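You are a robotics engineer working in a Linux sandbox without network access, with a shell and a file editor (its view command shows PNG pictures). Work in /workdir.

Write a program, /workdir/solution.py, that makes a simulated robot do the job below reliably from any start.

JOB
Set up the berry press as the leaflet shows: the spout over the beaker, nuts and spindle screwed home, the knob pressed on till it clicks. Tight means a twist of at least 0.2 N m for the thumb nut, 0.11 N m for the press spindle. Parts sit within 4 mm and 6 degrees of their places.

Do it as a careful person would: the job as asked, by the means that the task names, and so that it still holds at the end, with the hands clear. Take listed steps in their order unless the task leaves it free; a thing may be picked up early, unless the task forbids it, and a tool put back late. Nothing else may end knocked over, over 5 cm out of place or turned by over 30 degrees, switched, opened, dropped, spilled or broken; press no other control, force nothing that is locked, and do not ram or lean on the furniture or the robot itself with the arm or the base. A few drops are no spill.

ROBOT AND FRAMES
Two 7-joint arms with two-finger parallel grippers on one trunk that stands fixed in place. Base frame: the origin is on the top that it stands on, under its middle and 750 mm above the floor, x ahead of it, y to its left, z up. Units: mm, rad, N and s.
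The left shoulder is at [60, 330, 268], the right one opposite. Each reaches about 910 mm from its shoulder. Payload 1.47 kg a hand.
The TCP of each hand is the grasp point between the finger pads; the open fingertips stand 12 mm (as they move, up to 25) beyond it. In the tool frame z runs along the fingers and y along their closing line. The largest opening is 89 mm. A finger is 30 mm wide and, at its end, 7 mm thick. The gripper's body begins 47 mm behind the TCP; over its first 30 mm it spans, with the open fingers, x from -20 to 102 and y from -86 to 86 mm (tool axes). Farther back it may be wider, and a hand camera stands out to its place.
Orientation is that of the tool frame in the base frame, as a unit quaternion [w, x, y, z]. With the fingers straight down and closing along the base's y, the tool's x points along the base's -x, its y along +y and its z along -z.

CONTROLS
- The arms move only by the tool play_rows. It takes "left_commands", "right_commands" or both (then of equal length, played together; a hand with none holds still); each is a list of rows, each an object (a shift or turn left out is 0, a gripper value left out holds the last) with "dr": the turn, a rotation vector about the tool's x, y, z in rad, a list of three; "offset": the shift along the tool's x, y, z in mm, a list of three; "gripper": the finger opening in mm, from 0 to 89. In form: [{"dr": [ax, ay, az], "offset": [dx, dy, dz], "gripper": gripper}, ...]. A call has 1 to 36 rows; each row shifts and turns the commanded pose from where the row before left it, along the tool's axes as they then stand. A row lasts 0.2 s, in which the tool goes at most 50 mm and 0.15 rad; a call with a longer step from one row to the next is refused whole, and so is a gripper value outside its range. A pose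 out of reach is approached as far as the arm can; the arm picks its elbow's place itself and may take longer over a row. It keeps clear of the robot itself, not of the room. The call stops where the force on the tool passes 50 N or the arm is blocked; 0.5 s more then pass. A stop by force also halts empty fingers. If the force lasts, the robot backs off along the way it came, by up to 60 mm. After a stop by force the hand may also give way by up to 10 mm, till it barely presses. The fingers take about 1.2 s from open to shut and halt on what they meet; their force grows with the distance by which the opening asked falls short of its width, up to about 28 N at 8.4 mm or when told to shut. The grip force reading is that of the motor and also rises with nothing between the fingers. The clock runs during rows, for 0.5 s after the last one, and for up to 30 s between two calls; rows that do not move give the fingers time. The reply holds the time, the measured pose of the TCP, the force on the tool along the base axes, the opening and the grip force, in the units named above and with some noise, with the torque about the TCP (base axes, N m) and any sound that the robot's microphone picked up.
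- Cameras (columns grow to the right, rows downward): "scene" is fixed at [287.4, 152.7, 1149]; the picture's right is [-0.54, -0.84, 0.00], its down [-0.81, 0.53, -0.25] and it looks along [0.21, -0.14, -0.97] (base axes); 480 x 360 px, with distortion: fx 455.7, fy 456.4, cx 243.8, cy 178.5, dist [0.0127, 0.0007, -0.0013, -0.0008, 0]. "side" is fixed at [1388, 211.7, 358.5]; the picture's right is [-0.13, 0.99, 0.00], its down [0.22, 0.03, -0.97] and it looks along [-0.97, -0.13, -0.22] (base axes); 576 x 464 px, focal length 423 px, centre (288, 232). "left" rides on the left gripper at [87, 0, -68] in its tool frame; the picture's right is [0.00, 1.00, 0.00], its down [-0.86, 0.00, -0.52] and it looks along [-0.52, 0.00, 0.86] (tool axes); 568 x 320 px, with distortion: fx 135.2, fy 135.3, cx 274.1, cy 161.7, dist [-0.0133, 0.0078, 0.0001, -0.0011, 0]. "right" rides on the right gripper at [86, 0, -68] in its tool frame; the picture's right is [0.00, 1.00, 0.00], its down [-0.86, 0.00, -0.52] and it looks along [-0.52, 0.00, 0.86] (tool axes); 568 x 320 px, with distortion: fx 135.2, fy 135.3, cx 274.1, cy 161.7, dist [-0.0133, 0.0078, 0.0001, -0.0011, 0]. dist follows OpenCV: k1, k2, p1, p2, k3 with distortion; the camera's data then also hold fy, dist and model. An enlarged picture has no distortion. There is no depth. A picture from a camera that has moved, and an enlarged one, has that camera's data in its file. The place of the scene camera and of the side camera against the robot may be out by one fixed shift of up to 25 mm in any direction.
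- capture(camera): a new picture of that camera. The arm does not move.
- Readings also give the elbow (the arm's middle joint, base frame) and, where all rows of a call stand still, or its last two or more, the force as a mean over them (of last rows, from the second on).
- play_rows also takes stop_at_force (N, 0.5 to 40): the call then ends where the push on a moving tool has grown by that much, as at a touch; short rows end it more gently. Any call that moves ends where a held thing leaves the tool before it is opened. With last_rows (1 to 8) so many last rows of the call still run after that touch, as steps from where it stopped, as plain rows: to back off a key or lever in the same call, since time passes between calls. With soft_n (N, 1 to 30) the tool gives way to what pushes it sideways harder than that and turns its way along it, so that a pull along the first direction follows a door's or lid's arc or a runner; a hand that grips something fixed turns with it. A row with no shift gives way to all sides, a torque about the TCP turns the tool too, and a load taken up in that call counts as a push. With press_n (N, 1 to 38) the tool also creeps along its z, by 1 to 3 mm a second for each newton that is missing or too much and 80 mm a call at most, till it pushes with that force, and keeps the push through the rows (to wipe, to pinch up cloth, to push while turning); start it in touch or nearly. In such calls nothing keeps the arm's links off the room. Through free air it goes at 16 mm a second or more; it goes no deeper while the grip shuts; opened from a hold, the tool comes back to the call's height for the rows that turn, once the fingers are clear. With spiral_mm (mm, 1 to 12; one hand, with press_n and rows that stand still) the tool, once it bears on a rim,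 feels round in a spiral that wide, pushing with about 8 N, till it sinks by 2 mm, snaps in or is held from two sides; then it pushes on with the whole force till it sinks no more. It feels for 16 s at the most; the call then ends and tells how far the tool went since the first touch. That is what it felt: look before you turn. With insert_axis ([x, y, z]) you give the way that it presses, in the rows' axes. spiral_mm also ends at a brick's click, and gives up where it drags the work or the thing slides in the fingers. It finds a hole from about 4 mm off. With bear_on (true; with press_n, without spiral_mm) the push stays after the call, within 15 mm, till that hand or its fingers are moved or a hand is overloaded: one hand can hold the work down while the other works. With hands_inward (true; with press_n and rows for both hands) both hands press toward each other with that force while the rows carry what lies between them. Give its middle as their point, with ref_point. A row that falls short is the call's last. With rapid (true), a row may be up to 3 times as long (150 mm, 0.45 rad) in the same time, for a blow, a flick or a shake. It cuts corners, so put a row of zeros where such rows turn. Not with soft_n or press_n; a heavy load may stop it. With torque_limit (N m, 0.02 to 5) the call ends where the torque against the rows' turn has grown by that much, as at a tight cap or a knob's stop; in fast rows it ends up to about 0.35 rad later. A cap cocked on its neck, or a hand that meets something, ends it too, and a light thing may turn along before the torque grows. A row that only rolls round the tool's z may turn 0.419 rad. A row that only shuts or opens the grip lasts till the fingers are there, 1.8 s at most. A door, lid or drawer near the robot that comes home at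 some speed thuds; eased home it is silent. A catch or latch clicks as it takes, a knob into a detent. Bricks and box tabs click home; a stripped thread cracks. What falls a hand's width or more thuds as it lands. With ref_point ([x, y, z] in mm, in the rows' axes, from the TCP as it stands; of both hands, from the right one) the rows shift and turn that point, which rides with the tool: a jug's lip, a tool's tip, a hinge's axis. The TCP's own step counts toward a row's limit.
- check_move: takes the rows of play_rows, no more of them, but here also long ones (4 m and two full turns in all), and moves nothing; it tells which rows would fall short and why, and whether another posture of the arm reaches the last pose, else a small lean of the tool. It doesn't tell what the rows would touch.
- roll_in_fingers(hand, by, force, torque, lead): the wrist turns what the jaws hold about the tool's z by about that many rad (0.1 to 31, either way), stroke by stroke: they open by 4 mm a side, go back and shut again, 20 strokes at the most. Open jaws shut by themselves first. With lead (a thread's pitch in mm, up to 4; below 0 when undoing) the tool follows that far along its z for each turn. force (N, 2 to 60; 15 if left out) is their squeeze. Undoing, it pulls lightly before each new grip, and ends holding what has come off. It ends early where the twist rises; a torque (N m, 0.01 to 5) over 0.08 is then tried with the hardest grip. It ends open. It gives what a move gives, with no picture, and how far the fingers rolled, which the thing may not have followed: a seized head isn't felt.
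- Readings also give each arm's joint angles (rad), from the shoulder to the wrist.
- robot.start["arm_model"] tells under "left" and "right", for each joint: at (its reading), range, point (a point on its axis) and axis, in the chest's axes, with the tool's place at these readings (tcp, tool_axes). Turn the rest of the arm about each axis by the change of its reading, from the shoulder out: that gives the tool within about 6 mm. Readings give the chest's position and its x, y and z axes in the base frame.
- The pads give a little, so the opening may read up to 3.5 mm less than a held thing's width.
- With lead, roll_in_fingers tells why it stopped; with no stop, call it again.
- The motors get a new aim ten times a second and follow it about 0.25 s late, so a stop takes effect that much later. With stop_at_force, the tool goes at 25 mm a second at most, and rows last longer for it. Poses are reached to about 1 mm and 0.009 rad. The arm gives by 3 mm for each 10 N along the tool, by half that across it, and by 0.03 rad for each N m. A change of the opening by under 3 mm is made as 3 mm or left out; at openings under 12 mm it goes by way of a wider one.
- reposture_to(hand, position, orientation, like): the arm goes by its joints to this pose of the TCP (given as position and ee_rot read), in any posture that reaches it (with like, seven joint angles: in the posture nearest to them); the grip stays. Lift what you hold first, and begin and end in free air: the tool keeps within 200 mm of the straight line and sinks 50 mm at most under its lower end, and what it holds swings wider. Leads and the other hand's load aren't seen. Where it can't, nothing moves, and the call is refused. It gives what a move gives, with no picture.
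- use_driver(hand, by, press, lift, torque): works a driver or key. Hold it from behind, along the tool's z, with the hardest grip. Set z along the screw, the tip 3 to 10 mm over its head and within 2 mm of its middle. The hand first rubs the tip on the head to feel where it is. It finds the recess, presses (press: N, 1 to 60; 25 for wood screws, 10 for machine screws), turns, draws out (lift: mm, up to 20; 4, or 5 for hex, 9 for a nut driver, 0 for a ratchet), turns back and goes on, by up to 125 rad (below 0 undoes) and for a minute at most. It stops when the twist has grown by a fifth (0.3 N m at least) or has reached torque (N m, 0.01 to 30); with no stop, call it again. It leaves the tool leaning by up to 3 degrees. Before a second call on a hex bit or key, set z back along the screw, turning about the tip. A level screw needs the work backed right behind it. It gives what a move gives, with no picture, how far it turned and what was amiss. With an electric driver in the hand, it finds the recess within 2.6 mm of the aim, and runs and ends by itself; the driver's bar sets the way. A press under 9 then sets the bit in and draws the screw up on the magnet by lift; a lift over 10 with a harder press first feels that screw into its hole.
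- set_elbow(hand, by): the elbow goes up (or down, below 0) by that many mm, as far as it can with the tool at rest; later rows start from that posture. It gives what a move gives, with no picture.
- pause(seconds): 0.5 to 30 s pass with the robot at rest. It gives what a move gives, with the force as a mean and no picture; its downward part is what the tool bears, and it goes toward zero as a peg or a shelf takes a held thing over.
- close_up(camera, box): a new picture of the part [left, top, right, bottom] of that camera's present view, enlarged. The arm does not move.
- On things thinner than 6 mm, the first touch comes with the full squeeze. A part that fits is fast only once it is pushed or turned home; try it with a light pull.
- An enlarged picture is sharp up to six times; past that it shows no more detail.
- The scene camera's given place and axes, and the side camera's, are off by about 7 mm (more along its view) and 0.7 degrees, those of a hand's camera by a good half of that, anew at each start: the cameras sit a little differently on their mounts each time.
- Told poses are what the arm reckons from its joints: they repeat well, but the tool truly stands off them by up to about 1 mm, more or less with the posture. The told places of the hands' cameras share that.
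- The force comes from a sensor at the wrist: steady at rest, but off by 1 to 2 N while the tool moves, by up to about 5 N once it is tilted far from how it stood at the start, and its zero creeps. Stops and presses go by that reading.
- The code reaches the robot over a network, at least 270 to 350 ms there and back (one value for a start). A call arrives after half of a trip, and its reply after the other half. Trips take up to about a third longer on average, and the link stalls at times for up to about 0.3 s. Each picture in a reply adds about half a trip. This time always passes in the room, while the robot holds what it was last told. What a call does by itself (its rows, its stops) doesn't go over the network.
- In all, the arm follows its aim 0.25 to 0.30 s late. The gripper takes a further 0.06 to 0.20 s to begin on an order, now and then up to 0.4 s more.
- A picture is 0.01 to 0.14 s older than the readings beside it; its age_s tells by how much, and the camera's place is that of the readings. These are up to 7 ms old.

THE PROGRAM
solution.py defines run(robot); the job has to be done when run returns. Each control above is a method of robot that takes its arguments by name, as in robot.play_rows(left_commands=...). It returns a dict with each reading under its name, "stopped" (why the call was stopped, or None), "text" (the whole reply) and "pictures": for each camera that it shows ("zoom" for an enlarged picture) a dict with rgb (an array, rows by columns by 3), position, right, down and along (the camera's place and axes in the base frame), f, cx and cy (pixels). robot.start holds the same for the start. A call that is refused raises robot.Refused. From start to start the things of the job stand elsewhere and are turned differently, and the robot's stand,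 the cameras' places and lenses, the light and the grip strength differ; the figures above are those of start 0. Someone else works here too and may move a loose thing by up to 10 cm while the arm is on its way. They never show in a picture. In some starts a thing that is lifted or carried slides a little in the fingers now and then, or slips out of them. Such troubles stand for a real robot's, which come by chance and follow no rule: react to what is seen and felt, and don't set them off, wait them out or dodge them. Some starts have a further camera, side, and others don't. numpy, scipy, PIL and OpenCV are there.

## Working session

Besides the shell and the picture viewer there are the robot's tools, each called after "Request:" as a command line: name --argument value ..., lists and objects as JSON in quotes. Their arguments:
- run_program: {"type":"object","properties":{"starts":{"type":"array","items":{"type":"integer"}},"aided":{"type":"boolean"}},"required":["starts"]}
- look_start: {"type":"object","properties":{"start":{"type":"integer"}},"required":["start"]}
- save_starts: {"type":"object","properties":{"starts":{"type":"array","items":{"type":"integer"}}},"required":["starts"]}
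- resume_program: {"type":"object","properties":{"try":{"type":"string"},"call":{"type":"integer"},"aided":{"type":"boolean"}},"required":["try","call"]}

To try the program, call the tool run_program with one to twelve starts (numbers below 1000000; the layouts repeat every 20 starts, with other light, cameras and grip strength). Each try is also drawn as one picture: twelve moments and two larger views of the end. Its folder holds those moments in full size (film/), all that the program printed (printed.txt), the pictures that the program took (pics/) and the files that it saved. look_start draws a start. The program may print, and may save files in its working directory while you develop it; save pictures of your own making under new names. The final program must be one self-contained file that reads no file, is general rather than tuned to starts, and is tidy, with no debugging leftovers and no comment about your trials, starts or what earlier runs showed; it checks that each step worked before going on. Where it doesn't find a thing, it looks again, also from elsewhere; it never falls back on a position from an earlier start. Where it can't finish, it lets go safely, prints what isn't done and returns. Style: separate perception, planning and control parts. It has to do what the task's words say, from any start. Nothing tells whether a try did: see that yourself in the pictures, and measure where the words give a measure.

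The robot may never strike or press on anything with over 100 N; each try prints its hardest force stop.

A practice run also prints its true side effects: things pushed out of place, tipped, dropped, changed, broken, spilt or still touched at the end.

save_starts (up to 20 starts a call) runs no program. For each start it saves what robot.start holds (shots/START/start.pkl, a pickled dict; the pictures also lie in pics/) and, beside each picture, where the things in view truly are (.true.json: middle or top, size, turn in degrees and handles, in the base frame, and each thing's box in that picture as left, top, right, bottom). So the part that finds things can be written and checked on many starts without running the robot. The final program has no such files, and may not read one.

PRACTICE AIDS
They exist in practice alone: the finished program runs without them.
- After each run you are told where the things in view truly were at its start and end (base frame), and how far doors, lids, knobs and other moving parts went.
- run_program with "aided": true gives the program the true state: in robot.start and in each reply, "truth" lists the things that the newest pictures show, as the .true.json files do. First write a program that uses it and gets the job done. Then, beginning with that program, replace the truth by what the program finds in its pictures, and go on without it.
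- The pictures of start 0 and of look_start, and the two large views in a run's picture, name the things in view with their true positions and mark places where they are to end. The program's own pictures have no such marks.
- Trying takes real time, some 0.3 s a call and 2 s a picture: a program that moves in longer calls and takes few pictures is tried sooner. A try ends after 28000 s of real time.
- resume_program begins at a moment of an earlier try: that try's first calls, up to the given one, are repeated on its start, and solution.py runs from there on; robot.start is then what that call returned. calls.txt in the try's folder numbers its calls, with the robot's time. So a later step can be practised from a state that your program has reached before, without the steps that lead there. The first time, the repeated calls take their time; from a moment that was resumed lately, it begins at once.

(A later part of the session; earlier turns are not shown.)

View /workdir/tmp/a.png

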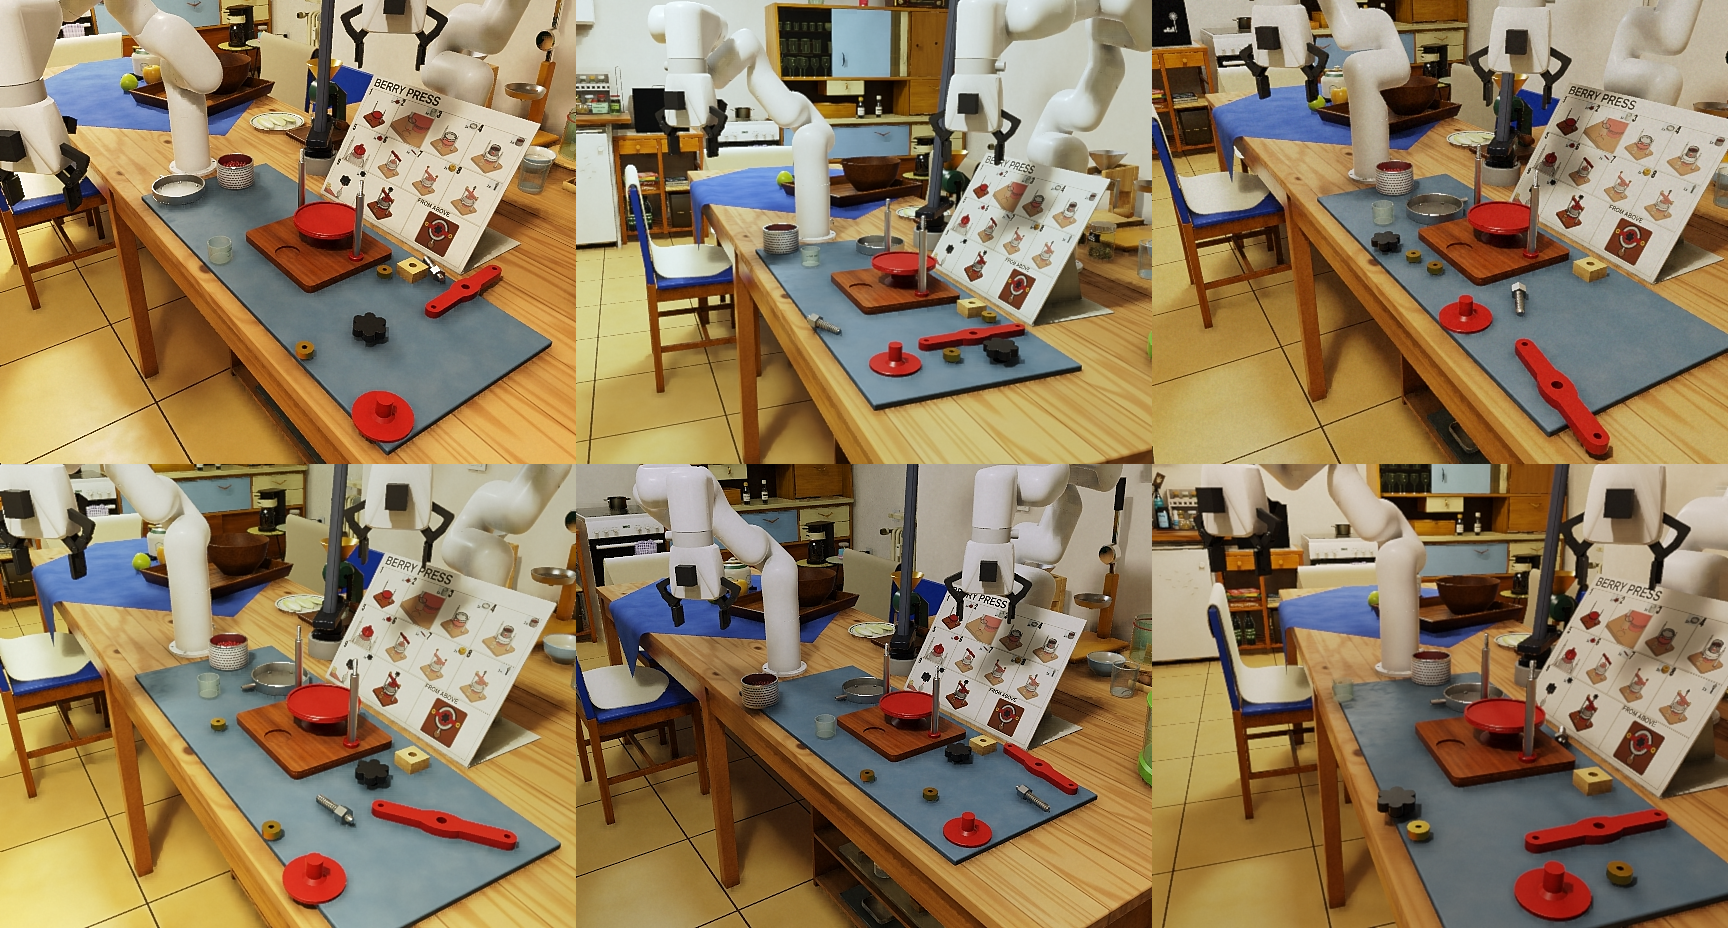

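View /workdir/runs/002_start0/film.png

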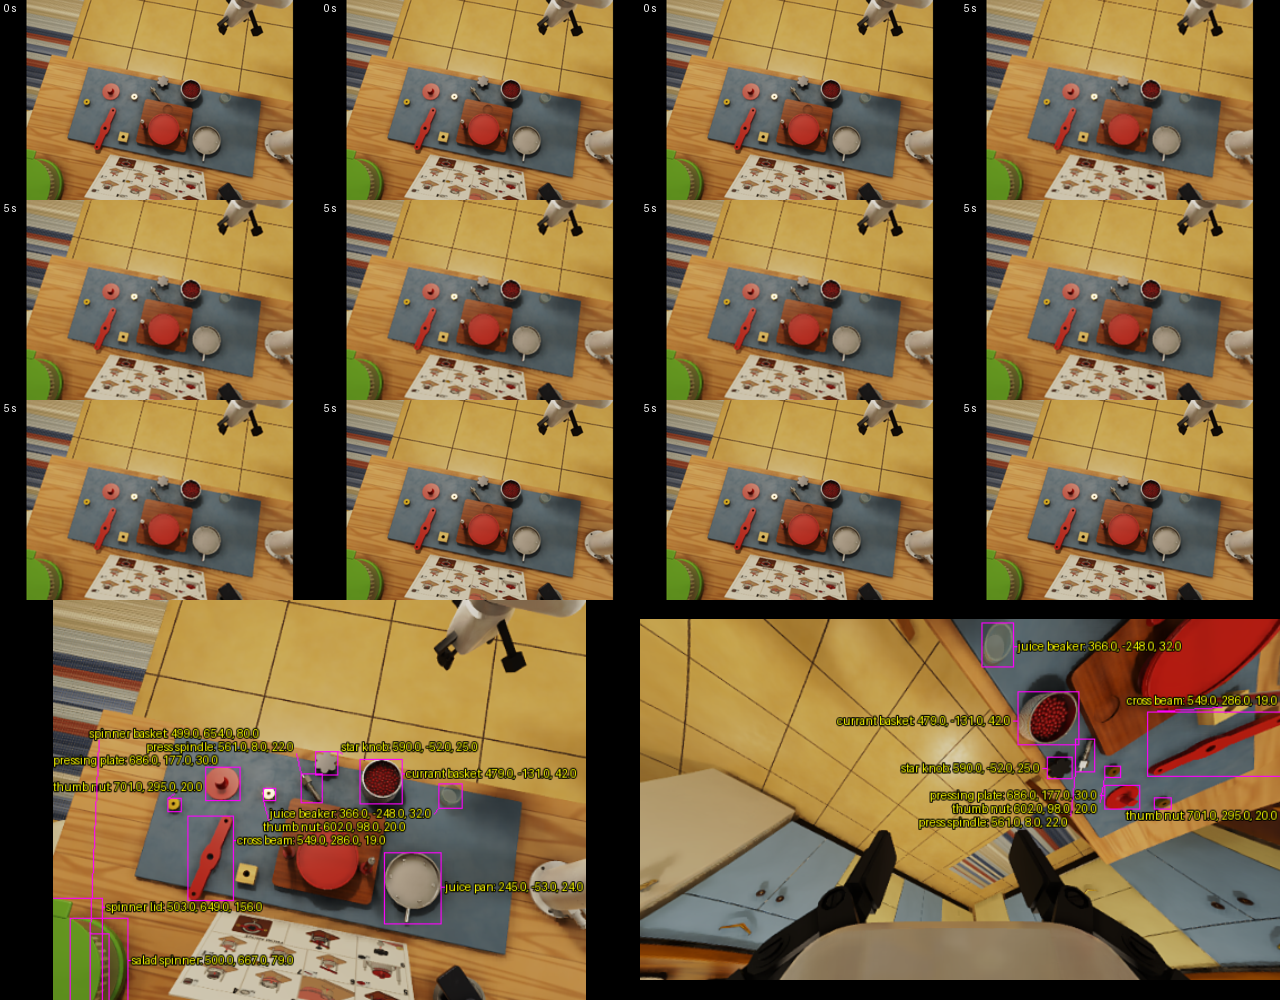

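```bash
cd /workdir; cat > lab.py <<'E'
"""Development helpers (not part of the final program)."""
import numpy as np, time
from scipy.spatial.transform import Rotation as Rot
np.set_printoptions(precision=2, suppress=True, linewidth=200)
def q2R(q): return Rot.from_quat([q[1],q[2],q[3],q[0]]).as_matrix()
def R2q(R):
    x,y,z,w=Rot.from_matrix(R).as_quat(); return [float(w),float(x),float(y),float(z)]
def Rz(a): return Rot.from_rotvec([0,0,a]).as_matrix()
def Ry(a): return Rot.from_rotvec([0,a,0]).as_matrix()
def Rx(a): return Rot.from_rotvec([a,0,0]).as_matrix()
def down(cam_az, lean=0):
    """tool down, camera side (tool x) towards azimuth cam_az (deg)"""
    return Rz(np.radians(cam_az))@np.diag([1.,-1,-1])@Ry(np.radians(lean))
class Lab:
    def __init__(s,robot):
        s.r=robot; s.last=dict(robot.start)
    def upd(s,r):
        s.last.update(r); return r
    def pose(s,h): return np.array(s.last[h+'_position'],float), q2R(s.last[h+'_ee_rot'])
    def rows(s,h,p1,R1,step=45,ang=0.14,grip=None,frm=None):
        p0,R0=frm or s.pose(h); p1=np.array(p1,float)
        if R1 is None: R1=R0
        w=Rot.from_matrix(R0.T@R1).as_rotvec()
        n=max(1,int(np.ceil(max(np.linalg.norm(p1-p0)/step,np.linalg.norm(w)/ang))))
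        out=[];R=R0
        for i in range(n):
            row={'dr':(w/n).tolist(),'offset':(R.T@(p1-p0)/n).tolist()}
            if grip is not None: row['gripper']=grip
            out.append(row); R=R@Rot.from_rotvec(w/n).as_matrix()
        return out
    def play(s,h,rows,**kw):
        for i in range(0,len(rows),36):
            t=time.time()
            r=s.upd(s.r.play_rows(**{h+'_commands':rows[i:i+36]},**kw))
            s.dt=time.time()-t
            if r['stopped']: print('STOPPED',r['stopped']); break
        return r
    def move(s,h,p,R=None,step=45,ang=.14,grip=None,**kw):
        if R is None: R=s.pose(h)[1]
        r=s.play(h,s.rows(h,p,R,step,ang,grip),**kw)
        p1,R1=s.pose(h)
        print(h,'at',p1,'err',p1-np.array(p),'rot',Rot.from_matrix(R1@R.T).as_rotvec()*1000,'q',s.last[h+'_joint angles'],'F',s.last[h+'_ft_force'],'t',s.last['time_s'],'real %.1f'%s.dt)
        return r
    def grip(s,h,w):
        r=s.play(h,[{'gripper':w}]); print('grip',w,'->',s.last[h+'_gripper_width'],s.last[h+'_finger_force']); return r
    def cam(s,h):
        p,R=s.pose(h)
        if h in('left','right'):
            c=p+R@np.array([86.5,0,-68]); A=R@np.array([[0,1,0],[-.856,0,-.517],[-.517,0,.856]]).T
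            return c,A,135.2,274.1,161.7,568,320
    def zoom(s,cam,P,rad):
        if cam in('left','right'): c,A,f,cx,cy,W,H=s.cam(cam)
        else:
            d=s.r.start['pictures'][cam] if cam in s.r.start.get('pictures',{}) else s.fixed[cam]
            c=d['position'];A=np.array([d['right'],d['down'],d['along']]).T;f,cx,cy=d['f'],d['cx'],d['cy'];H,W=d['rgb'].shape[:2]
        x=A.T@(np.array(P,float)-c); u=cx+f*x[0]/x[2]; v=cy+f*x[1]/x[2]; hh=f*rad/x[2]; hw=hh*W/H
        box=[max(0,u-hw),max(0,v-hh),min(W,u+hw),min(H,v+hh)]
        return s.r.close_up(camera=cam,box=[int(round(b)) for b in box])
E
cat > solution.py <<'E'
import os,sys,time
def run(robot):
    print(os.getcwd(), os.listdir('.'), sys.path)
    sys.path.insert(0,'/workdir')
    from lab import Lab,down,np
    L=Lab(robot)
    print([a for a in dir(robot) if not a.startswith('_')])
    r=L.move('right',[549,-330,340]); print(r['text']); print(r.keys(), r['pictures'].keys())
    print(r['truth'])
    r=robot.check_move(right_commands=L.rows('right',[900,0,100],down(180),step=4000,ang=7)); print(r)
    r=L.move('right',[600,-100,250],down(180))
    L.zoom('side',[600,-100,320],130)
    L.grip('right',30)
    L.zoom('side',[600,-100,320],130)
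    r=L.move('right',[600,-100,250],down(270))
    L.zoom('side',[600,-100,320],130)
    L.zoom('side',[600,-100,450],250)
    L.grip('right',0)
    robot.capture(camera='right')
    L.zoom('right',[600,-100,250],50)
    L.grip('right',89)
    t=time.time()
    r=L.zoom('right',[600,-100,250],50); print(r['text'],time.time()-t, r.keys())
    for i in range(3):
        r=L.move('right',[600,-100,250],down(270))
E
```

```text
(no output)
```

Request:
run_program --starts '[0]' --aided true

```text
start 0: the program ran to its end; ended at 20 s after 17 calls; force stops 0; side effects: none; picture: runs/003_start0/film.png
truly, at the start (base frame, mm): juice beaker middle [366.0, -248.0, 32.0], turned -33.0 degrees; juice pan middle [245.0, -53.0, 24.0], turned -135.0 degrees; currant basket middle [479.0, -131.0, 42.0], turned -125.0 degrees; pressing plate middle [686.0, 177.0, 30.0], turned -23.0 degrees; cross beam middle [549.0, 286.0, 19.0], turned 126.0 degrees; thumb nut middle [602.0, 98.0, 20.0], turned 153.0 degrees; thumb nut middle [701.0, 295.0, 20.0], turned 25.0 degrees; press spindle middle [561.0, 8.0, 22.0], turned 91.0 degrees; star knob middle [590.0, -52.0, 25.0], turned -42.0 degrees; nutcracker lever middle [190.0, 723.0, 218.0], turned to 95.0 degrees (shut 95.0, open 0.0); spinner lid middle [503.0, 649.0, 156.0], turned to -0.0 degrees (shut 0.0, open 100.0); spinner basket middle [499.0, 654.0, 80.0], turned to -0.0 degrees (shut 0.0, open 360.0); salad spinner middle [500.0, 667.0, 79.0], turned 45.0 degrees; nutcracker middle [269.0, 828.0, 41.0], turned 143.0 degrees; walnut middle [90.0, 674.0, 20.0], turned 46.0 degrees; walnut middle [62.0, 650.0, 20.0], turned 47.0 degrees
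truly, at the end (base frame, mm): juice beaker middle [366.0, -248.0, 32.0], turned -33.0 degrees; juice pan middle [245.0, -53.0, 24.0], turned -135.0 degrees; currant basket middle [479.0, -131.0, 42.0], turned -125.0 degrees; pressing plate middle [686.0, 177.0, 30.0], turned -23.0 degrees; cross beam middle [549.0, 286.0, 19.0], turned 126.0 degrees; thumb nut middle [602.0, 98.0, 20.0], turned 153.0 degrees; thumb nut middle [701.0, 295.0, 20.0], turned 25.0 degrees; press spindle middle [561.0, 8.0, 22.0], turned 91.0 degrees; star knob middle [590.0, -52.0, 25.0], turned -42.0 degrees; nutcracker lever middle [190.0, 723.0, 218.0], turned to 95.0 degrees (shut 95.0, open 0.0); spinner lid middle [503.0, 649.0, 156.0], turned to -0.0 degrees (shut 0.0, open 100.0); spinner basket middle [499.0, 654.0, 80.0], turned to -0.0 degrees (shut 0.0, open 360.0); press work board middle [435.0, 32.0, 17.0], turned 45.0 degrees; press stand middle [414.0, 53.0, 101.0], turned 45.0 degrees; salad spinner middle [500.0, 667.0, 79.0], turned 45.0 degrees; nutcracker middle [269.0, 828.0, 41.0], turned 143.0 degrees
truly, parts that move: nutcracker lever turns from 95 (shut) to 0 (open) degrees: 95 at the start, 95 to 95 on the way, 95 at the end; spinner lid turns from 0 (shut) to 100 (open) degrees: -0 at the start, -0 to -0 on the way, -0 at the end; spinner basket turns from 0 (shut) to 360 (open) degrees: -0 at the start, -0 to -0 on the way, -0 at the end
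': 'press spindle', 'centre': [561.0, 8.0, 22.0], 'size': [25.0, 22.0, 77.0], 'yaw': 91.0, 'tilt': 85, 'foot_top_z': [8.0, 36.0]}, {'name': 'star knob', 'centre': [590.0, -52.0, 25.0], 'size': [52.0, 52.0, 26.0], 'yaw': -42.0, 'tilt': 0, 'foot_top_z': [12.0, 38.0]}, {'name': 'nutcracker lever', 'centre': [190.0, 723.0, 218.0], 'handles': [[185.0, 717.0, 303.0]], 'moves': 'turns', 'axis': [0.8, -0.6, 0.0], 'pivot': [198.0, 733.0, 70.0], 'now': 95.0, 'shut_open': [95.0, 0.0]}, {'name': 'spinner lid', 'centre': [503.0, 649.0, 156.0], 'handles': [[593.0, 560.0, 156.0]], 'moves': 'turns', 'axis': [-0.71, -0.71, 0.0], 'pivot': [412.0, 740.0, 155.0], 'now': -0.0, 'shut_open': [0.0, 100.0]}, {'name': 'spinner basket', 'centre': [499.0, 654.0, 80.0], 'moves': 'turns', 'axis': [0.0, 0.0, 1.0], 'pivot': [499.0, 654.0, 50.0], 'now': -0.0, 'shut_open': [0.0, 360.0]}, {'name': 'salad spinner', 'centre': [500.0, 667.0, 79.0], 'size': [249.0, 239.0, 158.0], 'yaw': 45.0, 'tilt': 0, 'foot_top_z': [0.0, 158.0]}, {'name': 'nutcracker', 'centre': [269.0, 828.0, 41.0], 'size': [150.0, 340.0, 82.0], 'yaw': 143.0, 'tilt': 0, 'foot_top_z': [0.0, 82.0]}, {'name': 'walnut', 'centre': [90.0, 674.0, 20.0], 'size': [37.0, 32.0, 30.0], 'yaw': 46.0, 'tilt': 18, 'foot_top_z': [-1.0, 40.0]}, {'name': 'walnut', 'centre': [62.0, 650.0, 20.0], 'size': [37.0, 32.0, 30.0], 'yaw': 47.0, 'tilt': 16, 'foot_top_z': [1.0, 40.0]}], 'pictures': {}}
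right at [ 599.7 -100.3  249.7] err [-0.3 -0.3 -0.3] rot [-0. -2. -2.] q [2.695, -0.78, -1.834, 1.424, -0.75, 1.491, -2.307] F [0.1, 0.0, 0.2] t 4.4 real 2.5
grip 30 -> 30.0 0.1
right at [ 600.3 -100.6  250.2] err [ 0.3 -0.6  0.2] rot [  -1.44    4.31 -610.41] q [2.749, -1.358, -1.187, 1.358, -1.426, 1.988, -3.063] F [-0.1, 0.0, 0.4] t 10.4 real 2.8
grip 0 -> 0.0 22.8
grip 89 -> 88.8 0.1
2.41 times; it has an f, cx and cy of its own 0.6432144641876221 dict_keys(['stopped', 'text', '2.41 times; it has an f, cx and cy of its own', 'truth', 'pictures'])
right at [600.  -99.9 249.9] err [ 0.   0.1 -0.1] rot [   0.      2.87 -603.24] q [2.787, -1.44, -1.086, 1.358, -1.534, 2.072, -3.061] F [-0.5, 0.4, 0.2] t 17.9 real 1.1
right at [ 600.3 -100.1  249.8] err [ 0.3 -0.1 -0.2] rot [  -1.44    4.31 -605.94] q [2.787, -1.44, -1.086, 1.356, -1.534, 2.072, -3.061] F [-0.3, 0.3, 0.2] t 18.9 real 0.9
right at [ 600.3 -100.1  249.8] err [ 0.3 -0.1 -0.2] rot [  -1.44    4.31 -605.94] q [2.787, -1.44, -1.086, 1.356, -1.534, 2.072, -3.061] F [-0.4, 0.3, 0.2] t 20.0 real 1.1
```

```bash
cd /workdir; cut -c1-900 runs/003_start0/printed.txt; cat > mont.py <<'E'
import sys,glob
from PIL import Image, ImageDraw
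def mont(files,out='tmp/a.png',cols=3,scale=1):
    ims=[Image.open(f).convert('RGB') for f in files]
    ims=[i.resize((int(i.width*scale),int(i.height*scale)),Image.LANCZOS) if scale!=1 else i for i in ims]
    w=max(i.width for i in ims)+2;h=max(i.height for i in ims)+2
    W=Image.new('RGB',(w*min(cols,len(ims)),h*((len(ims)+cols-1)//cols)))
    d=ImageDraw.Draw(W)
    for k,(i,f) in enumerate(zip(ims,files)):
        W.paste(i,((k%cols)*w,(k//cols)*h)); d.text(((k%cols)*w+3,(k//cols)*h+3),f.split('/')[-1],fill=(0,255,0))
    W.save(out)
if __name__=='__main__':
    run=sys.argv[1]; a=int(sys.argv[2]); b=int(sys.argv[3]); cols=int(sys.argv[4]) if len(sys.argv)>4 else 3
    out=sys.argv[5] if len(sys.argv)>5 else 'tmp/a.png'
    d=sorted(glob.glob(f'runs/{run}*'))[0]
    fs=[f for f in sorted(glob.glob(d+'/pics/*.png')) if a<=int(f.split('/')[-1].split('_')[0])<=b]
    mont(fs,out,cols)
E
ls runs/003_start0/pics; python3 mont.py 003 1 99
```

```text
['Refused', 'start']
right at [ 548.9 -329.8  339.7] err [-0.1  0.2 -0.3] rot [0. 0. 0.] q [1.859, -0.644, -1.396, 1.641, -0.635, 1.616, -2.67] F [-0.1, -0.2, 0.2] t 1.3 real 1.1
time_s: 1.3
left_position: [334.0, 622.0, 334.7]
left_ee_rot: [0.0, 0.0, 1.0, 0.0]
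left_ft_force: [0.1, -0.1, 0.1]
left_ft_torque: [0.02, 0.01, 0.0]
left_gripper_width: 88.8
left_finger_force: 0.0
left_joint angles: [-0.119, -0.33, -0.586, 2.005, -0.182, 1.415, 2.491]
left_elbow: [3.8, 353.0, 559.0]
right_position: [548.9, -329.8, 339.7]
right_ee_rot: [0.001, 0.001, 1.0, 0.0]
right_ft_force: [-0.1, -0.2, 0.2]
right_ft_torque: [0.02, -0.02, 0.0]
right_gripper_width: 88.8
right_finger_force: 0.1
right_joint angles: [1.859, -0.644, -1.396, 1.641, -0.635, 1.616, -2.67]
right_elbow: [157.9, -477.0, 507.9]
right joints allow a turn about the tool's z of: [6.109, -0.698]
chest position: [0.1, 0.0, 268.1]
chest axes: [[1.0, 0.0, 0.0], [0.0, 1.0, 0.0], [0.0, 0.0, 1.0]]
dict_keys(['stopped', 'text', 'time_s', 'left_position', 'left_ee_rot', 'left_ft_force', 'left_ft_torque', 'left_gripper_width', 'left_finger_force', 'left_joint angles', 'left_elbow', 'right_position', 'right_ee_rot', 'right_ft_force', 'right_ft_torque', 'right_gripper_width', 'right_finger_force', 'right_joint angles', 'right_elbow', "right joints allow a turn about the tool's z of", 'chest position', 'chest axes', 'truth', 'pictures']) dict_keys([])
[{'name': 'juice beaker', 'centre': [366.0, -248.0, 32.0], 'size': [46.0, 46.0, 40.0], 'yaw': -33.0, 'tilt': 0, 'foot_top_z': [12.0, 52.0]}, {'name': 'juice pan', 'centre': [245.0, -53.0, 24.0], 'size': [124.0, 154.0, 24.0], 'yaw': -135.0, 'tilt': 0, 'foot_top_z': [12.0, 36.0]}, {'name': 'currant basket', 'centre': [479.0, -131.0, 42.0], 'size': [90.0, 88.0, 60.0], 'yaw': -125.0, 'tilt': 0, 'foot_top_z': [12.0, 72.0]}, {'name': 'pressing plate', 'centre': [686.0, 177.0, 30.0], 'size': [81.0, 79.0, 36.0], 'yaw': -23.0, 'tilt': 0, 'foot_top_z': [12.0, 48.0]}, {'name': 'cross beam', 'centre': [549.0, 286.0, 19.0], 'size': [202.0, 39.0, 14.0], 'yaw': 126.0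, 'tilt': 0, 'foot_top_z': [12.0, 26.0]}, {'name': 'thumb nut', 'centre': [602.0, 98.0, 20.0], 'size': [28.0, 28.0, 16.0], 'yaw': 153.0, 'tilt': 0, 'foot_top_z': [12.0, 28.0]}, {'name': 'thumb nut', 'centre': [701.0, 295.0, 20.0], 'size': [
{'stopped': None, 'text': 'right hand would fall short: row 1 (row 1: joint 1 at its end (1 is at the shoulder); short by 265.0 mm and 0.0 rad; no clear posture reaches the last pose from here)', 'right hand would fall short': 'row 1 (row 1: joint 1 at its end (1 is at the shoulder); short by 265.0 mm and 0.0 rad; no clear posture reaches the last pose from here)', 'truth': [{'name': 'juice beaker', 'centre': [366.0, -248.0, 32.0], 'size': [46.0, 46.0, 40.0], 'yaw': -33.0, 'tilt': 0, 'foot_top_z': [12.0, 52.0]}, {'name': 'juice pan', 'centre': [245.0, -53.0, 24.0], 'size': [124.0, 154.0, 24.0], 'yaw': -135.0, 'tilt': 0, 'foot_top_z': [12.0, 36.0]}, {'name': 'currant basket', 'centre': [479.0, -131.0, 42.0], 'size': [90.0, 88.0, 60.0], 'yaw': -125.0, 'tilt': 0, 'foot_top_z': [12.0, 72.0]}, {'name': 'pressing plate', 'centre': [686.0, 177.0, 30.0], 'size': [81.0, 79.0, 36.0], 'yaw': -23.0,
right at [ 599.7 -100.3  249.7] err [-0.3 -0.3 -0.3] rot [-0. -2. -2.] q [2.695, -0.78, -1.834, 1.424, -0.75, 1.491, -2.307] F [0.1, 0.0, 0.2] t 4.4 real 2.5
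grip 30 -> 30.0 0.1
right at [ 600.3 -100.6  250.2] err [ 0.3 -0.6  0.2] rot [  -1.44    4.31 -610.41] q [2.749, -1.358, -1.187, 1.358, -1.426, 1.988, -3.063] F [-0.1, 0.0, 0.4] t 10.4 real 2.8
grip 0 -> 0.0 22.8
grip 89 -> 88.8 0.1
2.41 times; it has an f, cx and cy of its own 0.6432144641876221 dict_keys(['stopped', 'text', '2.41 times; it has an f, cx and cy of its own', 'truth', 'pictures'])
right at [600.  -99.9 249.9] err [ 0.   0.1 -0.1] rot [   0.      2.87 -603.24] q [2.787, -1.44, -1.086, 1.358, -1.534, 2.072, -3.061] F [-0.5, 0.4, 0.2] t 17.9 real 1.1
right at [ 600.3 -100.1  249.8] err [ 0.3 -0.1 -0.2] rot [  -1.44    4.31 -605.94] q [2.787, -1.44, -1.086, 1.356, -1.534, 2.072, -3.061] F [-0.3, 0.3, 0.2] t 18.9 real 0.9
right at [ 600.3 -100.1  249.8] err [ 0.3 -0.1 -0.2] rot [  -1.44    4.31 -605.94] q [2.787, -1.44, -1.086, 1.356, -1.534, 2.072, -3.061] F [-0.4, 0.3, 0.2] t 20.0 real 1.1
000_left.json
000_left.png
000_right.json
000_right.png
000_scene.json
000_scene.png
000_side.json
000_side.png
004_zoom.json
004_zoom.png
007_zoom.json
007_zoom.png
009_zoom.json
009_zoom.png
010_zoom.json
010_zoom.png
013_right.json
013_right.png
014_zoom.json
014_zoom.png
016_zoom.json
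016_zoom.png
```

View /workdir/tmp/a.png

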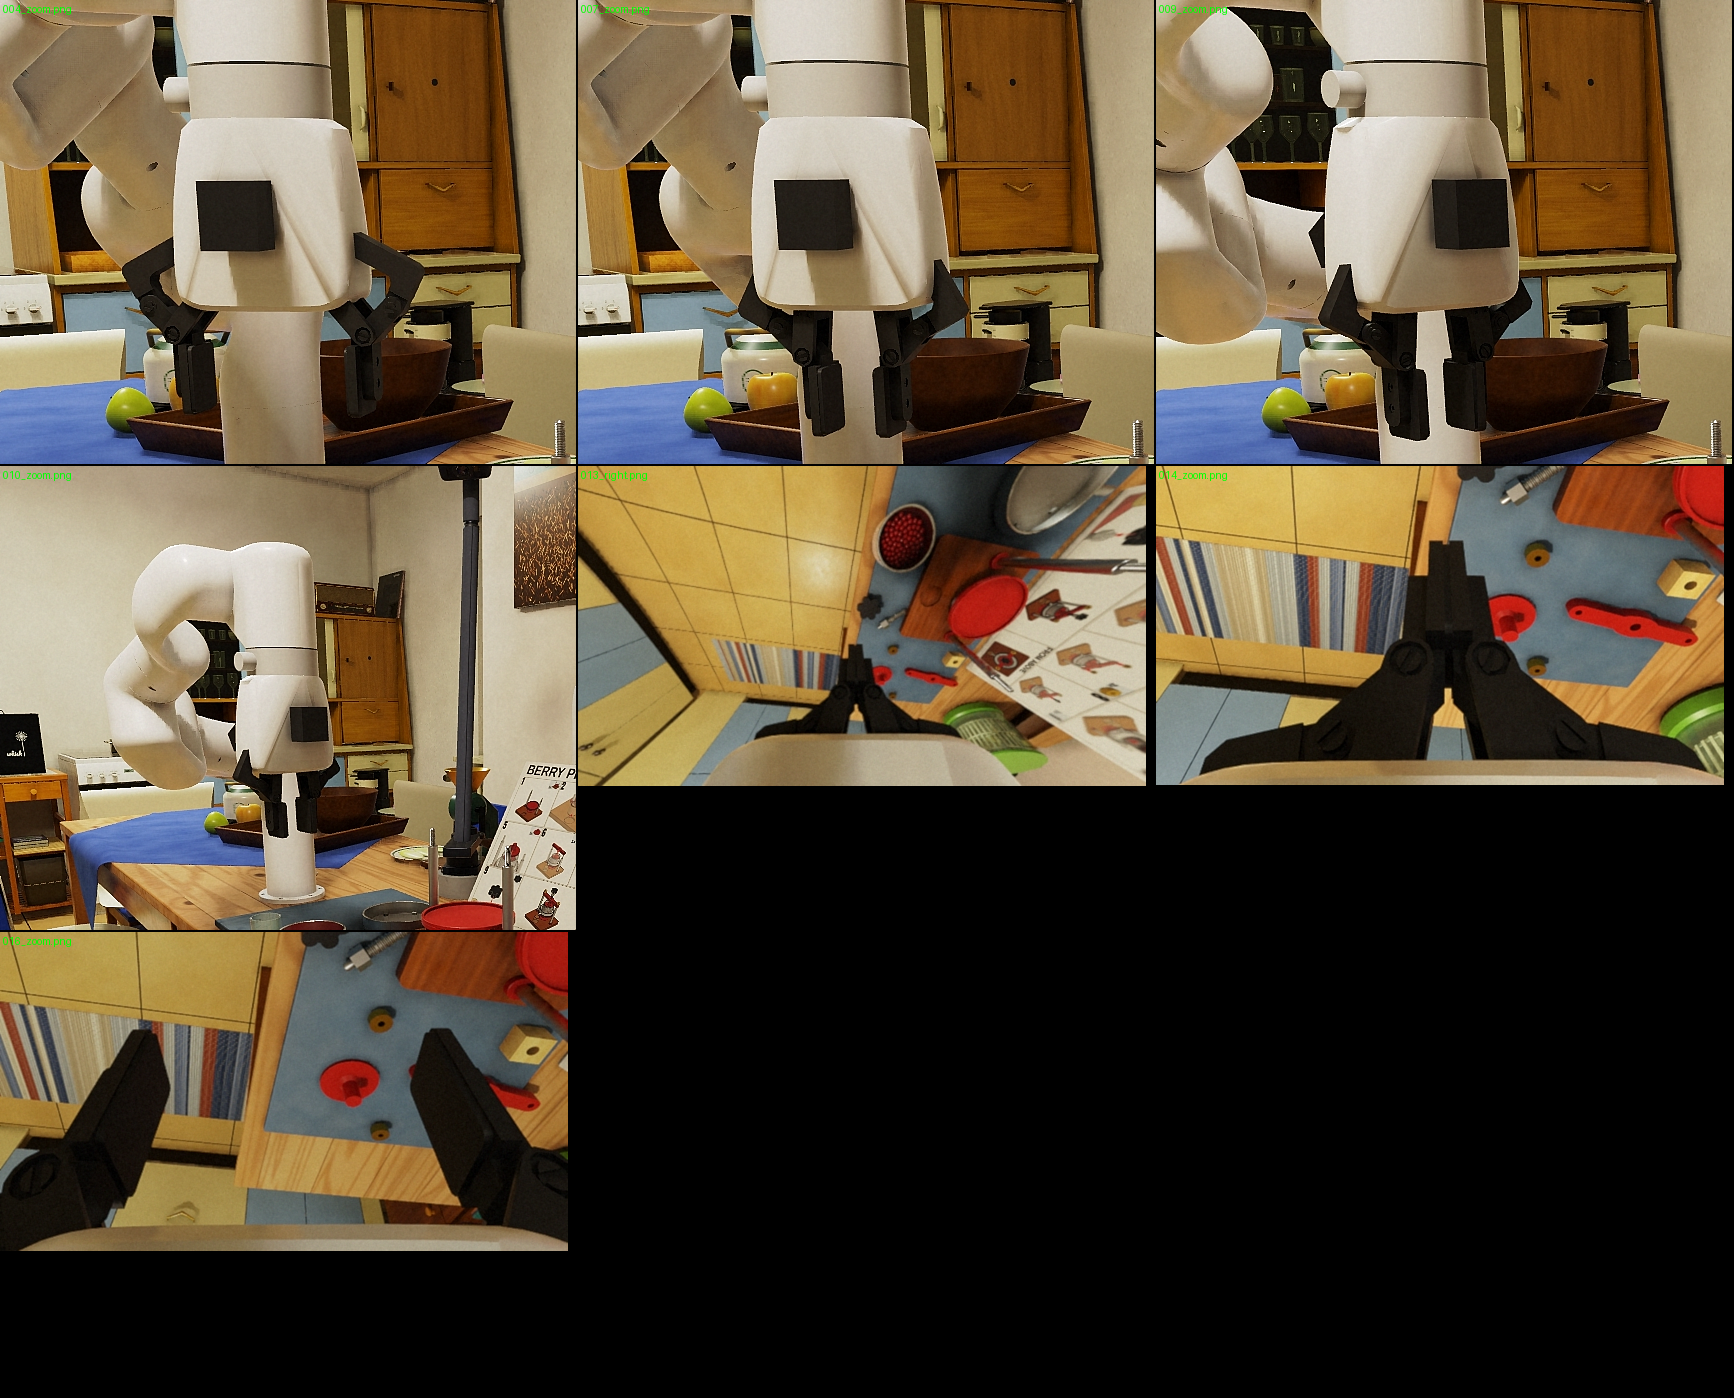

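```bash
cd /workdir; cat >> lab.py <<'E'
class Arm:
    def __init__(s,m,chest):
        s.at=np.array(m['at']);s.rng=np.array(m['range']);s.pt=np.array(m['point'])+chest;s.ax=np.array(m['axis']);s.ax/=np.linalg.norm(s.ax,axis=1)[:,None]
        s.tcp=np.array(m['tcp'])+chest;s.R=np.array(m['tool_axes']).T
    def fk(s,q):
        R=np.eye(3);t=np.zeros(3);P=[];A=[]
        for i in range(7):
            P.append(R@s.pt[i]+t);A.append(R@s.ax[i])
            Ri=Rot.from_rotvec(s.ax[i]*(q[i]-s.at[i])).as_matrix()
            t=R@(s.pt[i]-Ri@s.pt[i])+t;R=R@Ri
        return R@s.tcp+t,R@s.R,np.array(P),np.array(A)
    def ik(s,p,R,q0,n=100):
        q=np.array(q0,float)
        for it in range(n):
            pp,RR,P,A=s.fk(q)
            e=np.r_[(p-pp)/300,Rot.from_matrix(R@RR.T).as_rotvec(),-q[2]*.3]
            J=np.vstack([np.cross(A,pp-P).T/300,A.T,np.eye(7)[2]*.3])
            if np.abs(e).max()<1e-4: break
            d=J.T@np.linalg.solve(J@J.T+1e-4*np.eye(7),e); d*=min(1,.4/np.abs(d).max())
            q=np.clip(q+d,s.rng[:,0],s.rng[:,1])
        return q,np.linalg.norm(p-pp),np.linalg.norm(e[3:6])
    def canon(s,p,R):
        p=np.array(p,float);sg=s.ax[0][2]
        az=np.arctan2(*(p-s.pt[0])[1::-1]); ca=np.arctan2(R[1,0],R[0,0])
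        j7=(az-ca+np.pi)%(2*np.pi)-np.pi
        return s.ik(p,R,[sg*az,0,0,1.2,0,1.2,sg*j7])
def arms(start): return {h:Arm(start['arm_model'][h],np.array([0,0,268.])) for h in('left','right')}
def go(L,A,h,p,R):
    q,e,er=A[h].canon(p,R); print('ik',q,e,er)
    t=time.time()
    r=L.upd(L.r.reposture_to(hand=h,position=list(map(float,p)),orientation=R2q(R),like=q.tolist()))
    print('reposture',r['stopped'],r[h+'_position'],r[h+'_joint angles'],r['time_s'],time.time()-t)
Lab.go=go
E
python3 -c "
from lab import *
import pickle
s=pickle.load(open('shots/0/start.pkl','rb'));A=arms(s)
for h in A:
  p,R,P,X=A[h].fk(np.zeros(7));print(p,R,P,X,sep='\n')
  for p in ([500,0,300],[130,-206,40],[805,197,40],[235,-320,60]):
    print(p,A[h].canon(p,down(30)))
"
cat > solution.py <<'E'
import os,sys,time
def run(robot):
    sys.path.insert(0,'/workdir')
    from lab import Lab,down,np,arms
    L=Lab(robot);A=arms(robot.start)
    L.go(A,'right',[600,-100,300],down(120))
    for az in (111,21,-69):
        L.move('right',[600,-100,300],down(az))
        L.zoom('side',[600,-100,390],140)
        if az==21:
          for w in (60,40,20,0):
            L.grip('right',w); L.zoom('side',[600,-100,330],75)
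          L.grip('right',89); L.zoom('side',[600,-100,330],75)
    S=np.array([414,53,0.]);u=np.array([1,1,0])/2**.5;v=np.array([-1,1,0])/2**.5
    Z=np.array([0,0,1.])
    for az,off in ((-45,-60),(45,0),(135,-90),(-130,0)):
        p=S+v*off+Z*280
        L.move('right',p,down(az))
        robot.capture(camera='right')
        L.zoom('right',S+v*20+Z*70,110)
        for sg in(-1,1): L.zoom('right',S+v*20+u*sg*88+Z*175,25)
    for name,P,rad in (('pan',[245,-53,30],100),('basket',[479,-131,60],60),('beaker',[366,-248,35],40),('spindle',[561,8,22],45),('knob',[590,-52,25],35),('nut',[602,98,20],25)):
        P=np.array(P,float)
        az0=np.degrees(np.arctan2(P[1]+330,P[0]-60))
        L.move('right',[*L.pose('right')[0][:2],260]); L.move('right',[P[0],P[1],260],down(az0))
        for k,az in enumerate((-90,0,90)):
            L.move('right',[P[0],P[1],P[2]+80 if name!='pan' else 215],down(az0+az))
            L.zoom('right',P,rad)
E
```

```text
[ -41.14  329.98 1150.27]
[[-1. -0. -0.]
 [ 0. -1. -0.]
 [-0. -0.  1.]]
[[  60.    330.    268.  ]
 [  60.    330.    268.  ]
 [  60.06  330.01  561.01]
 [ 112.48  330.02  561.  ]
 [  34.95  330.01  903.48]
 [  34.95  330.01  903.48]
 [ -41.12  330.03 1000.47]]
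[[ 0.  0. -1.]
 [ 0.  1.  0.]
 [ 0.  0. -1.]
 [ 0.  1.  0.]
 [ 0.  0. -1.]
 [ 0.  1.  0.]
 [ 0.  0. -1.]]
[500, 0, 300] (array([ 0.64,  0.25, -0.  ,  1.52,  0.  ,  1.37,  1.17]), np.float64(0.0013473835198359529), np.float64(1.0107585420779161e-06))
[130, -206, 40] (array([ 1.44,  0.5 , -0.  ,  1.95, -0.  ,  0.69,  1.96]), np.float64(0.0001861426561950685), np.float64(1.729721113275149e-07))
[805, 197, 40] (array([ 0.18,  1.54,  0.  ,  0.08, -0.  ,  1.52,  0.7 ]), np.float64(32.21787530013249), np.float64(0.0014513423089811397))
[235, -320, 60] (array([ 1.31,  0.9 , -0.  ,  1.2 , -0.  ,  1.05,  1.83]), np.float64(0.000612618906198856), np.float64(7.758928100446382e-07))
[ -41.   -330.16 1150.26]
[[-1.  0. -0.]
 [-0. -1. -0.]
 [-0. -0.  1.]]
[[  60.   -330.    268.  ]
 [  60.   -330.    268.  ]
 [  60.04 -330.01  560.96]
 [ 112.55 -329.98  561.  ]
 [  35.05 -330.02  903.46]
 [  35.05 -330.02  903.46]
 [ -40.98 -330.09 1000.46]]
[[ 0.  0.  1.]
 [ 0.  1.  0.]
 [ 0.  0.  1.]
 [-0.  1.  0.]
 [ 0. -0.  1.]
 [ 0.  1.  0.]
 [-0. -0.  1.]]
[500, 0, 300] (array([ 0.64,  0.25,  0.  ,  1.52, -0.  ,  1.37,  0.12]), np.float64(0.0013407453164547714), np.float64(1.0085603848200586e-06))
[130, -206, 40] (array([ 0.85, -2.02, -0.  ,  3.16,  0.11,  1.69,  0.37]), np.float64(150.85614238771498), np.float64(0.32387975487958104))
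[805, 197, 40] (array([ 0.62,  1.17,  0.  ,  0.77, -0.  ,  1.17,  0.09]), np.float64(182.1926454207026), np.float64(0.023484209553053564))
[235, -320, 60] (array([ 0.06, -0.96,  0.  ,  3.16,  0.  ,  0.84, -0.47]), np.float64(57.08427281460116), np.float64(0.10078259052957501))
```

Request:
run_program --starts '[0]'

```text
start 0: the program ran to its end; ended at 138 s after 85 calls; force stops 0; side effects: none; picture: runs/004_start0/film.png
truly, at the start (base frame, mm): juice beaker middle [366.0, -248.0, 32.0], turned -33.0 degrees; juice pan middle [245.0, -53.0, 24.0], turned -135.0 degrees; currant basket middle [479.0, -131.0, 42.0], turned -125.0 degrees; pressing plate middle [686.0, 177.0, 30.0], turned -23.0 degrees; cross beam middle [549.0, 286.0, 19.0], turned 126.0 degrees; thumb nut middle [602.0, 98.0, 20.0], turned 153.0 degrees; thumb nut middle [701.0, 295.0, 20.0], turned 25.0 degrees; press spindle middle [561.0, 8.0, 22.0], turned 91.0 degrees; star knob middle [590.0, -52.0, 25.0], turned -42.0 degrees; nutcracker lever middle [190.0, 723.0, 218.0], turned to 95.0 degrees (shut 95.0, open 0.0); spinner lid middle [503.0, 649.0, 156.0], turned to -0.0 degrees (shut 0.0, open 100.0); spinner basket middle [499.0, 654.0, 80.0], turned to -0.0 degrees (shut 0.0, open 360.0); salad spinner middle [500.0, 667.0, 79.0], turned 45.0 degrees; nutcracker middle [269.0, 828.0, 41.0], turned 143.0 degrees; walnut middle [90.0, 674.0, 20.0], turned 46.0 degrees; walnut middle [62.0, 650.0, 20.0], turned 47.0 degrees
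truly, at the end (base frame, mm): juice beaker middle [366.0, -248.0, 32.0], turned -33.0 degrees; juice pan middle [245.0, -53.0, 24.0], turned -135.0 degrees; currant basket middle [479.0, -131.0, 42.0], turned -125.0 degrees; pressing plate middle [686.0, 177.0, 30.0], turned -23.0 degrees; cross beam middle [549.0, 286.0, 19.0], turned 126.0 degrees; thumb nut middle [602.0, 98.0, 20.0], turned 153.0 degrees; thumb nut middle [701.0, 295.0, 20.0], turned 25.0 degrees; press spindle middle [561.0, 8.0, 22.0], turned 91.0 degrees; star knob middle [590.0, -52.0, 25.0], turned -42.0 degrees; press work board middle [435.0, 32.0, 17.0], turned 45.0 degrees; press stand middle [414.0, 53.0, 101.0], turned 45.0 degrees; nutcracker lever middle [190.0, 723.0, 218.0], turned to 95.0 degrees (shut 95.0, open 0.0); spinner lid middle [503.0, 649.0, 156.0], turned to -0.0 degrees (shut 0.0, open 100.0); spinner basket middle [499.0, 654.0, 80.0], turned to -0.0 degrees (shut 0.0, open 360.0); salad spinner middle [500.0, 667.0, 79.0], turned 45.0 degrees; nutcracker middle [269.0, 828.0, 41.0], turned 143.0 degrees
truly, parts that move: nutcracker lever turns from 95 (shut) to 0 (open) degrees: 95 at the start, 95 to 95 on the way, 95 at the end; spinner lid turns from 0 (shut) to 100 (open) degrees: -0 at the start, -0 to -0 on the way, -0 at the end; spinner basket turns from 0 (shut) to 360 (open) degrees: -0 at the start, -0 to -0 on the way, -0 at the end
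.906] F [0.0, 0.0, 0.0] t 90.5 real 2.9
right at [ 364.7 -247.7  259.8] err [-1.4 -0.3 -0.2] rot [ 3.16 -2.44 -1.59] q [-1.768, 0.909, 2.328, 2.414, -0.611, 1.468, -0.962] F [0.3, -0.1, 0.3] t 92.6 real 1.6
right at [561.6   8.3 257.9] err [ 0.6  0.3 -2.1] rot [-6.32  0.16 -3.13] q [-1.861, -0.709, 2.066, 1.3, 0.607, 1.477, -0.33] F [0.3, -0.1, 0.3] t 95.2 real 2.5
right at [560.6   8.3 102. ] err [-0.4  0.3  0. ] rot [-2.59  3.64  5.26] q [-1.738, -1.007, 1.95, 1.539, 0.962, 1.276, 1.044] F [0.4, -0.2, 0.3] t 98.5 real 2.6
right at [560.4   8.4 102.4] err [-0.6  0.4  0.4] rot [ 2.5  -1.33 -0.63] q [-1.824, -0.85, 2.154, 1.571, 0.764, 1.143, -0.438] F [-0.3, 0.2, 0.4] t 102.1 real 2.8
right at [561.9   7.6 102.4] err [ 0.9 -0.4  0.4] rot [ 0.83 -2.7   3.49] q [-1.991, -0.716, 2.419, 1.585, 0.525, 1.042, -1.888] F [0.3, 0.2, 0.5] t 105.8 real 2.6
right at [560.9   7.6 260. ] err [-1.  0.  0.] rot [-1.76  0.94 -4.47] q [-1.997, -0.578, 2.342, 1.325, 0.408, 1.401, -1.803] F [-0.2, 0.0, -0.3] t 107.8 real 1.4
right at [590.6 -51.6 259.3] err [ 0.6  0.4 -0.7] rot [ 2.9 -3.4 -6.7] q [-1.936, -0.693, 2.035, 1.342, 0.613, 1.463, -0.337] F [0.1, -0.2, 0.4] t 111.3 real 2.7
right at [589.7 -52.4 105.5] err [-0.3 -0.4  0.5] rot [-3.06  6.53  3.79] q [-1.826, -1.0, 1.929, 1.566, 0.965, 1.281, 1.033] F [-0.2, -0.2, 0.3] t 114.5 real 2.6
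right at [589.6 -52.3 105.1] err [-0.4 -0.3  0.1] rot [ 0.48 -1.94 -0.4 ] q [-1.909, -0.841, 2.131, 1.599, 0.766, 1.143, -0.447] F [0.2, 0.3, 0.0] t 118.3 real 2.7
right at [589.5 -52.8 105.3] err [-0.5 -0.8  0.3] rot [-1.03 -1.71  1.05] q [-2.079, -0.691, 2.403, 1.621, 0.522, 1.033, -1.89] F [0.1, -0.2, 0.8] t 121.9 real 2.7
right at [589.3 -53.3 260.6] err [-0.2 -0.5  0.6] rot [ 0.   -0.   -2.75] q [-2.075, -0.557, 2.316, 1.365, 0.403, 1.389, -1.806] F [0.3, -0.3, 0.2] t 124.2 real 1.5
right at [600.5  81.7 258.3] err [ -1.5 -16.3  -1.7] rot [  3.78   1.31 139.01] q [-2.354, -1.086, 2.334, 0.361, 0.717, 1.792, -0.286] F [-0.7, 0.1, 0.2] t 127.0 real 2.3
right at [602.2  97.5 100.5] err [ 0.2 -0.5  0.5] rot [-2.67 -0.93 -1.66] q [-2.007, -1.211, 2.026, 0.942, 1.007, 1.445, 1.218] F [0.4, -0.3, 0.6] t 130.4 real 2.6
right at [602.   98.2 101.4] err [0.  0.2 1.4] rot [ 1.31 -3.78  6.07] q [-2.044, -1.134, 2.194, 0.965, 0.846, 1.372, -0.325] F [0.1, -0.2, 0.4] t 134.1 real 2.5
right at [602.1  97.8  99.6] err [ 0.1 -0.2 -0.4] rot [ 0.    0.   -4.34] q [-2.114, -1.066, 2.393, 0.976, 0.663, 1.309, -1.827] F [0.3, 0.2, 0.1] t 137.7 real 2.7
```

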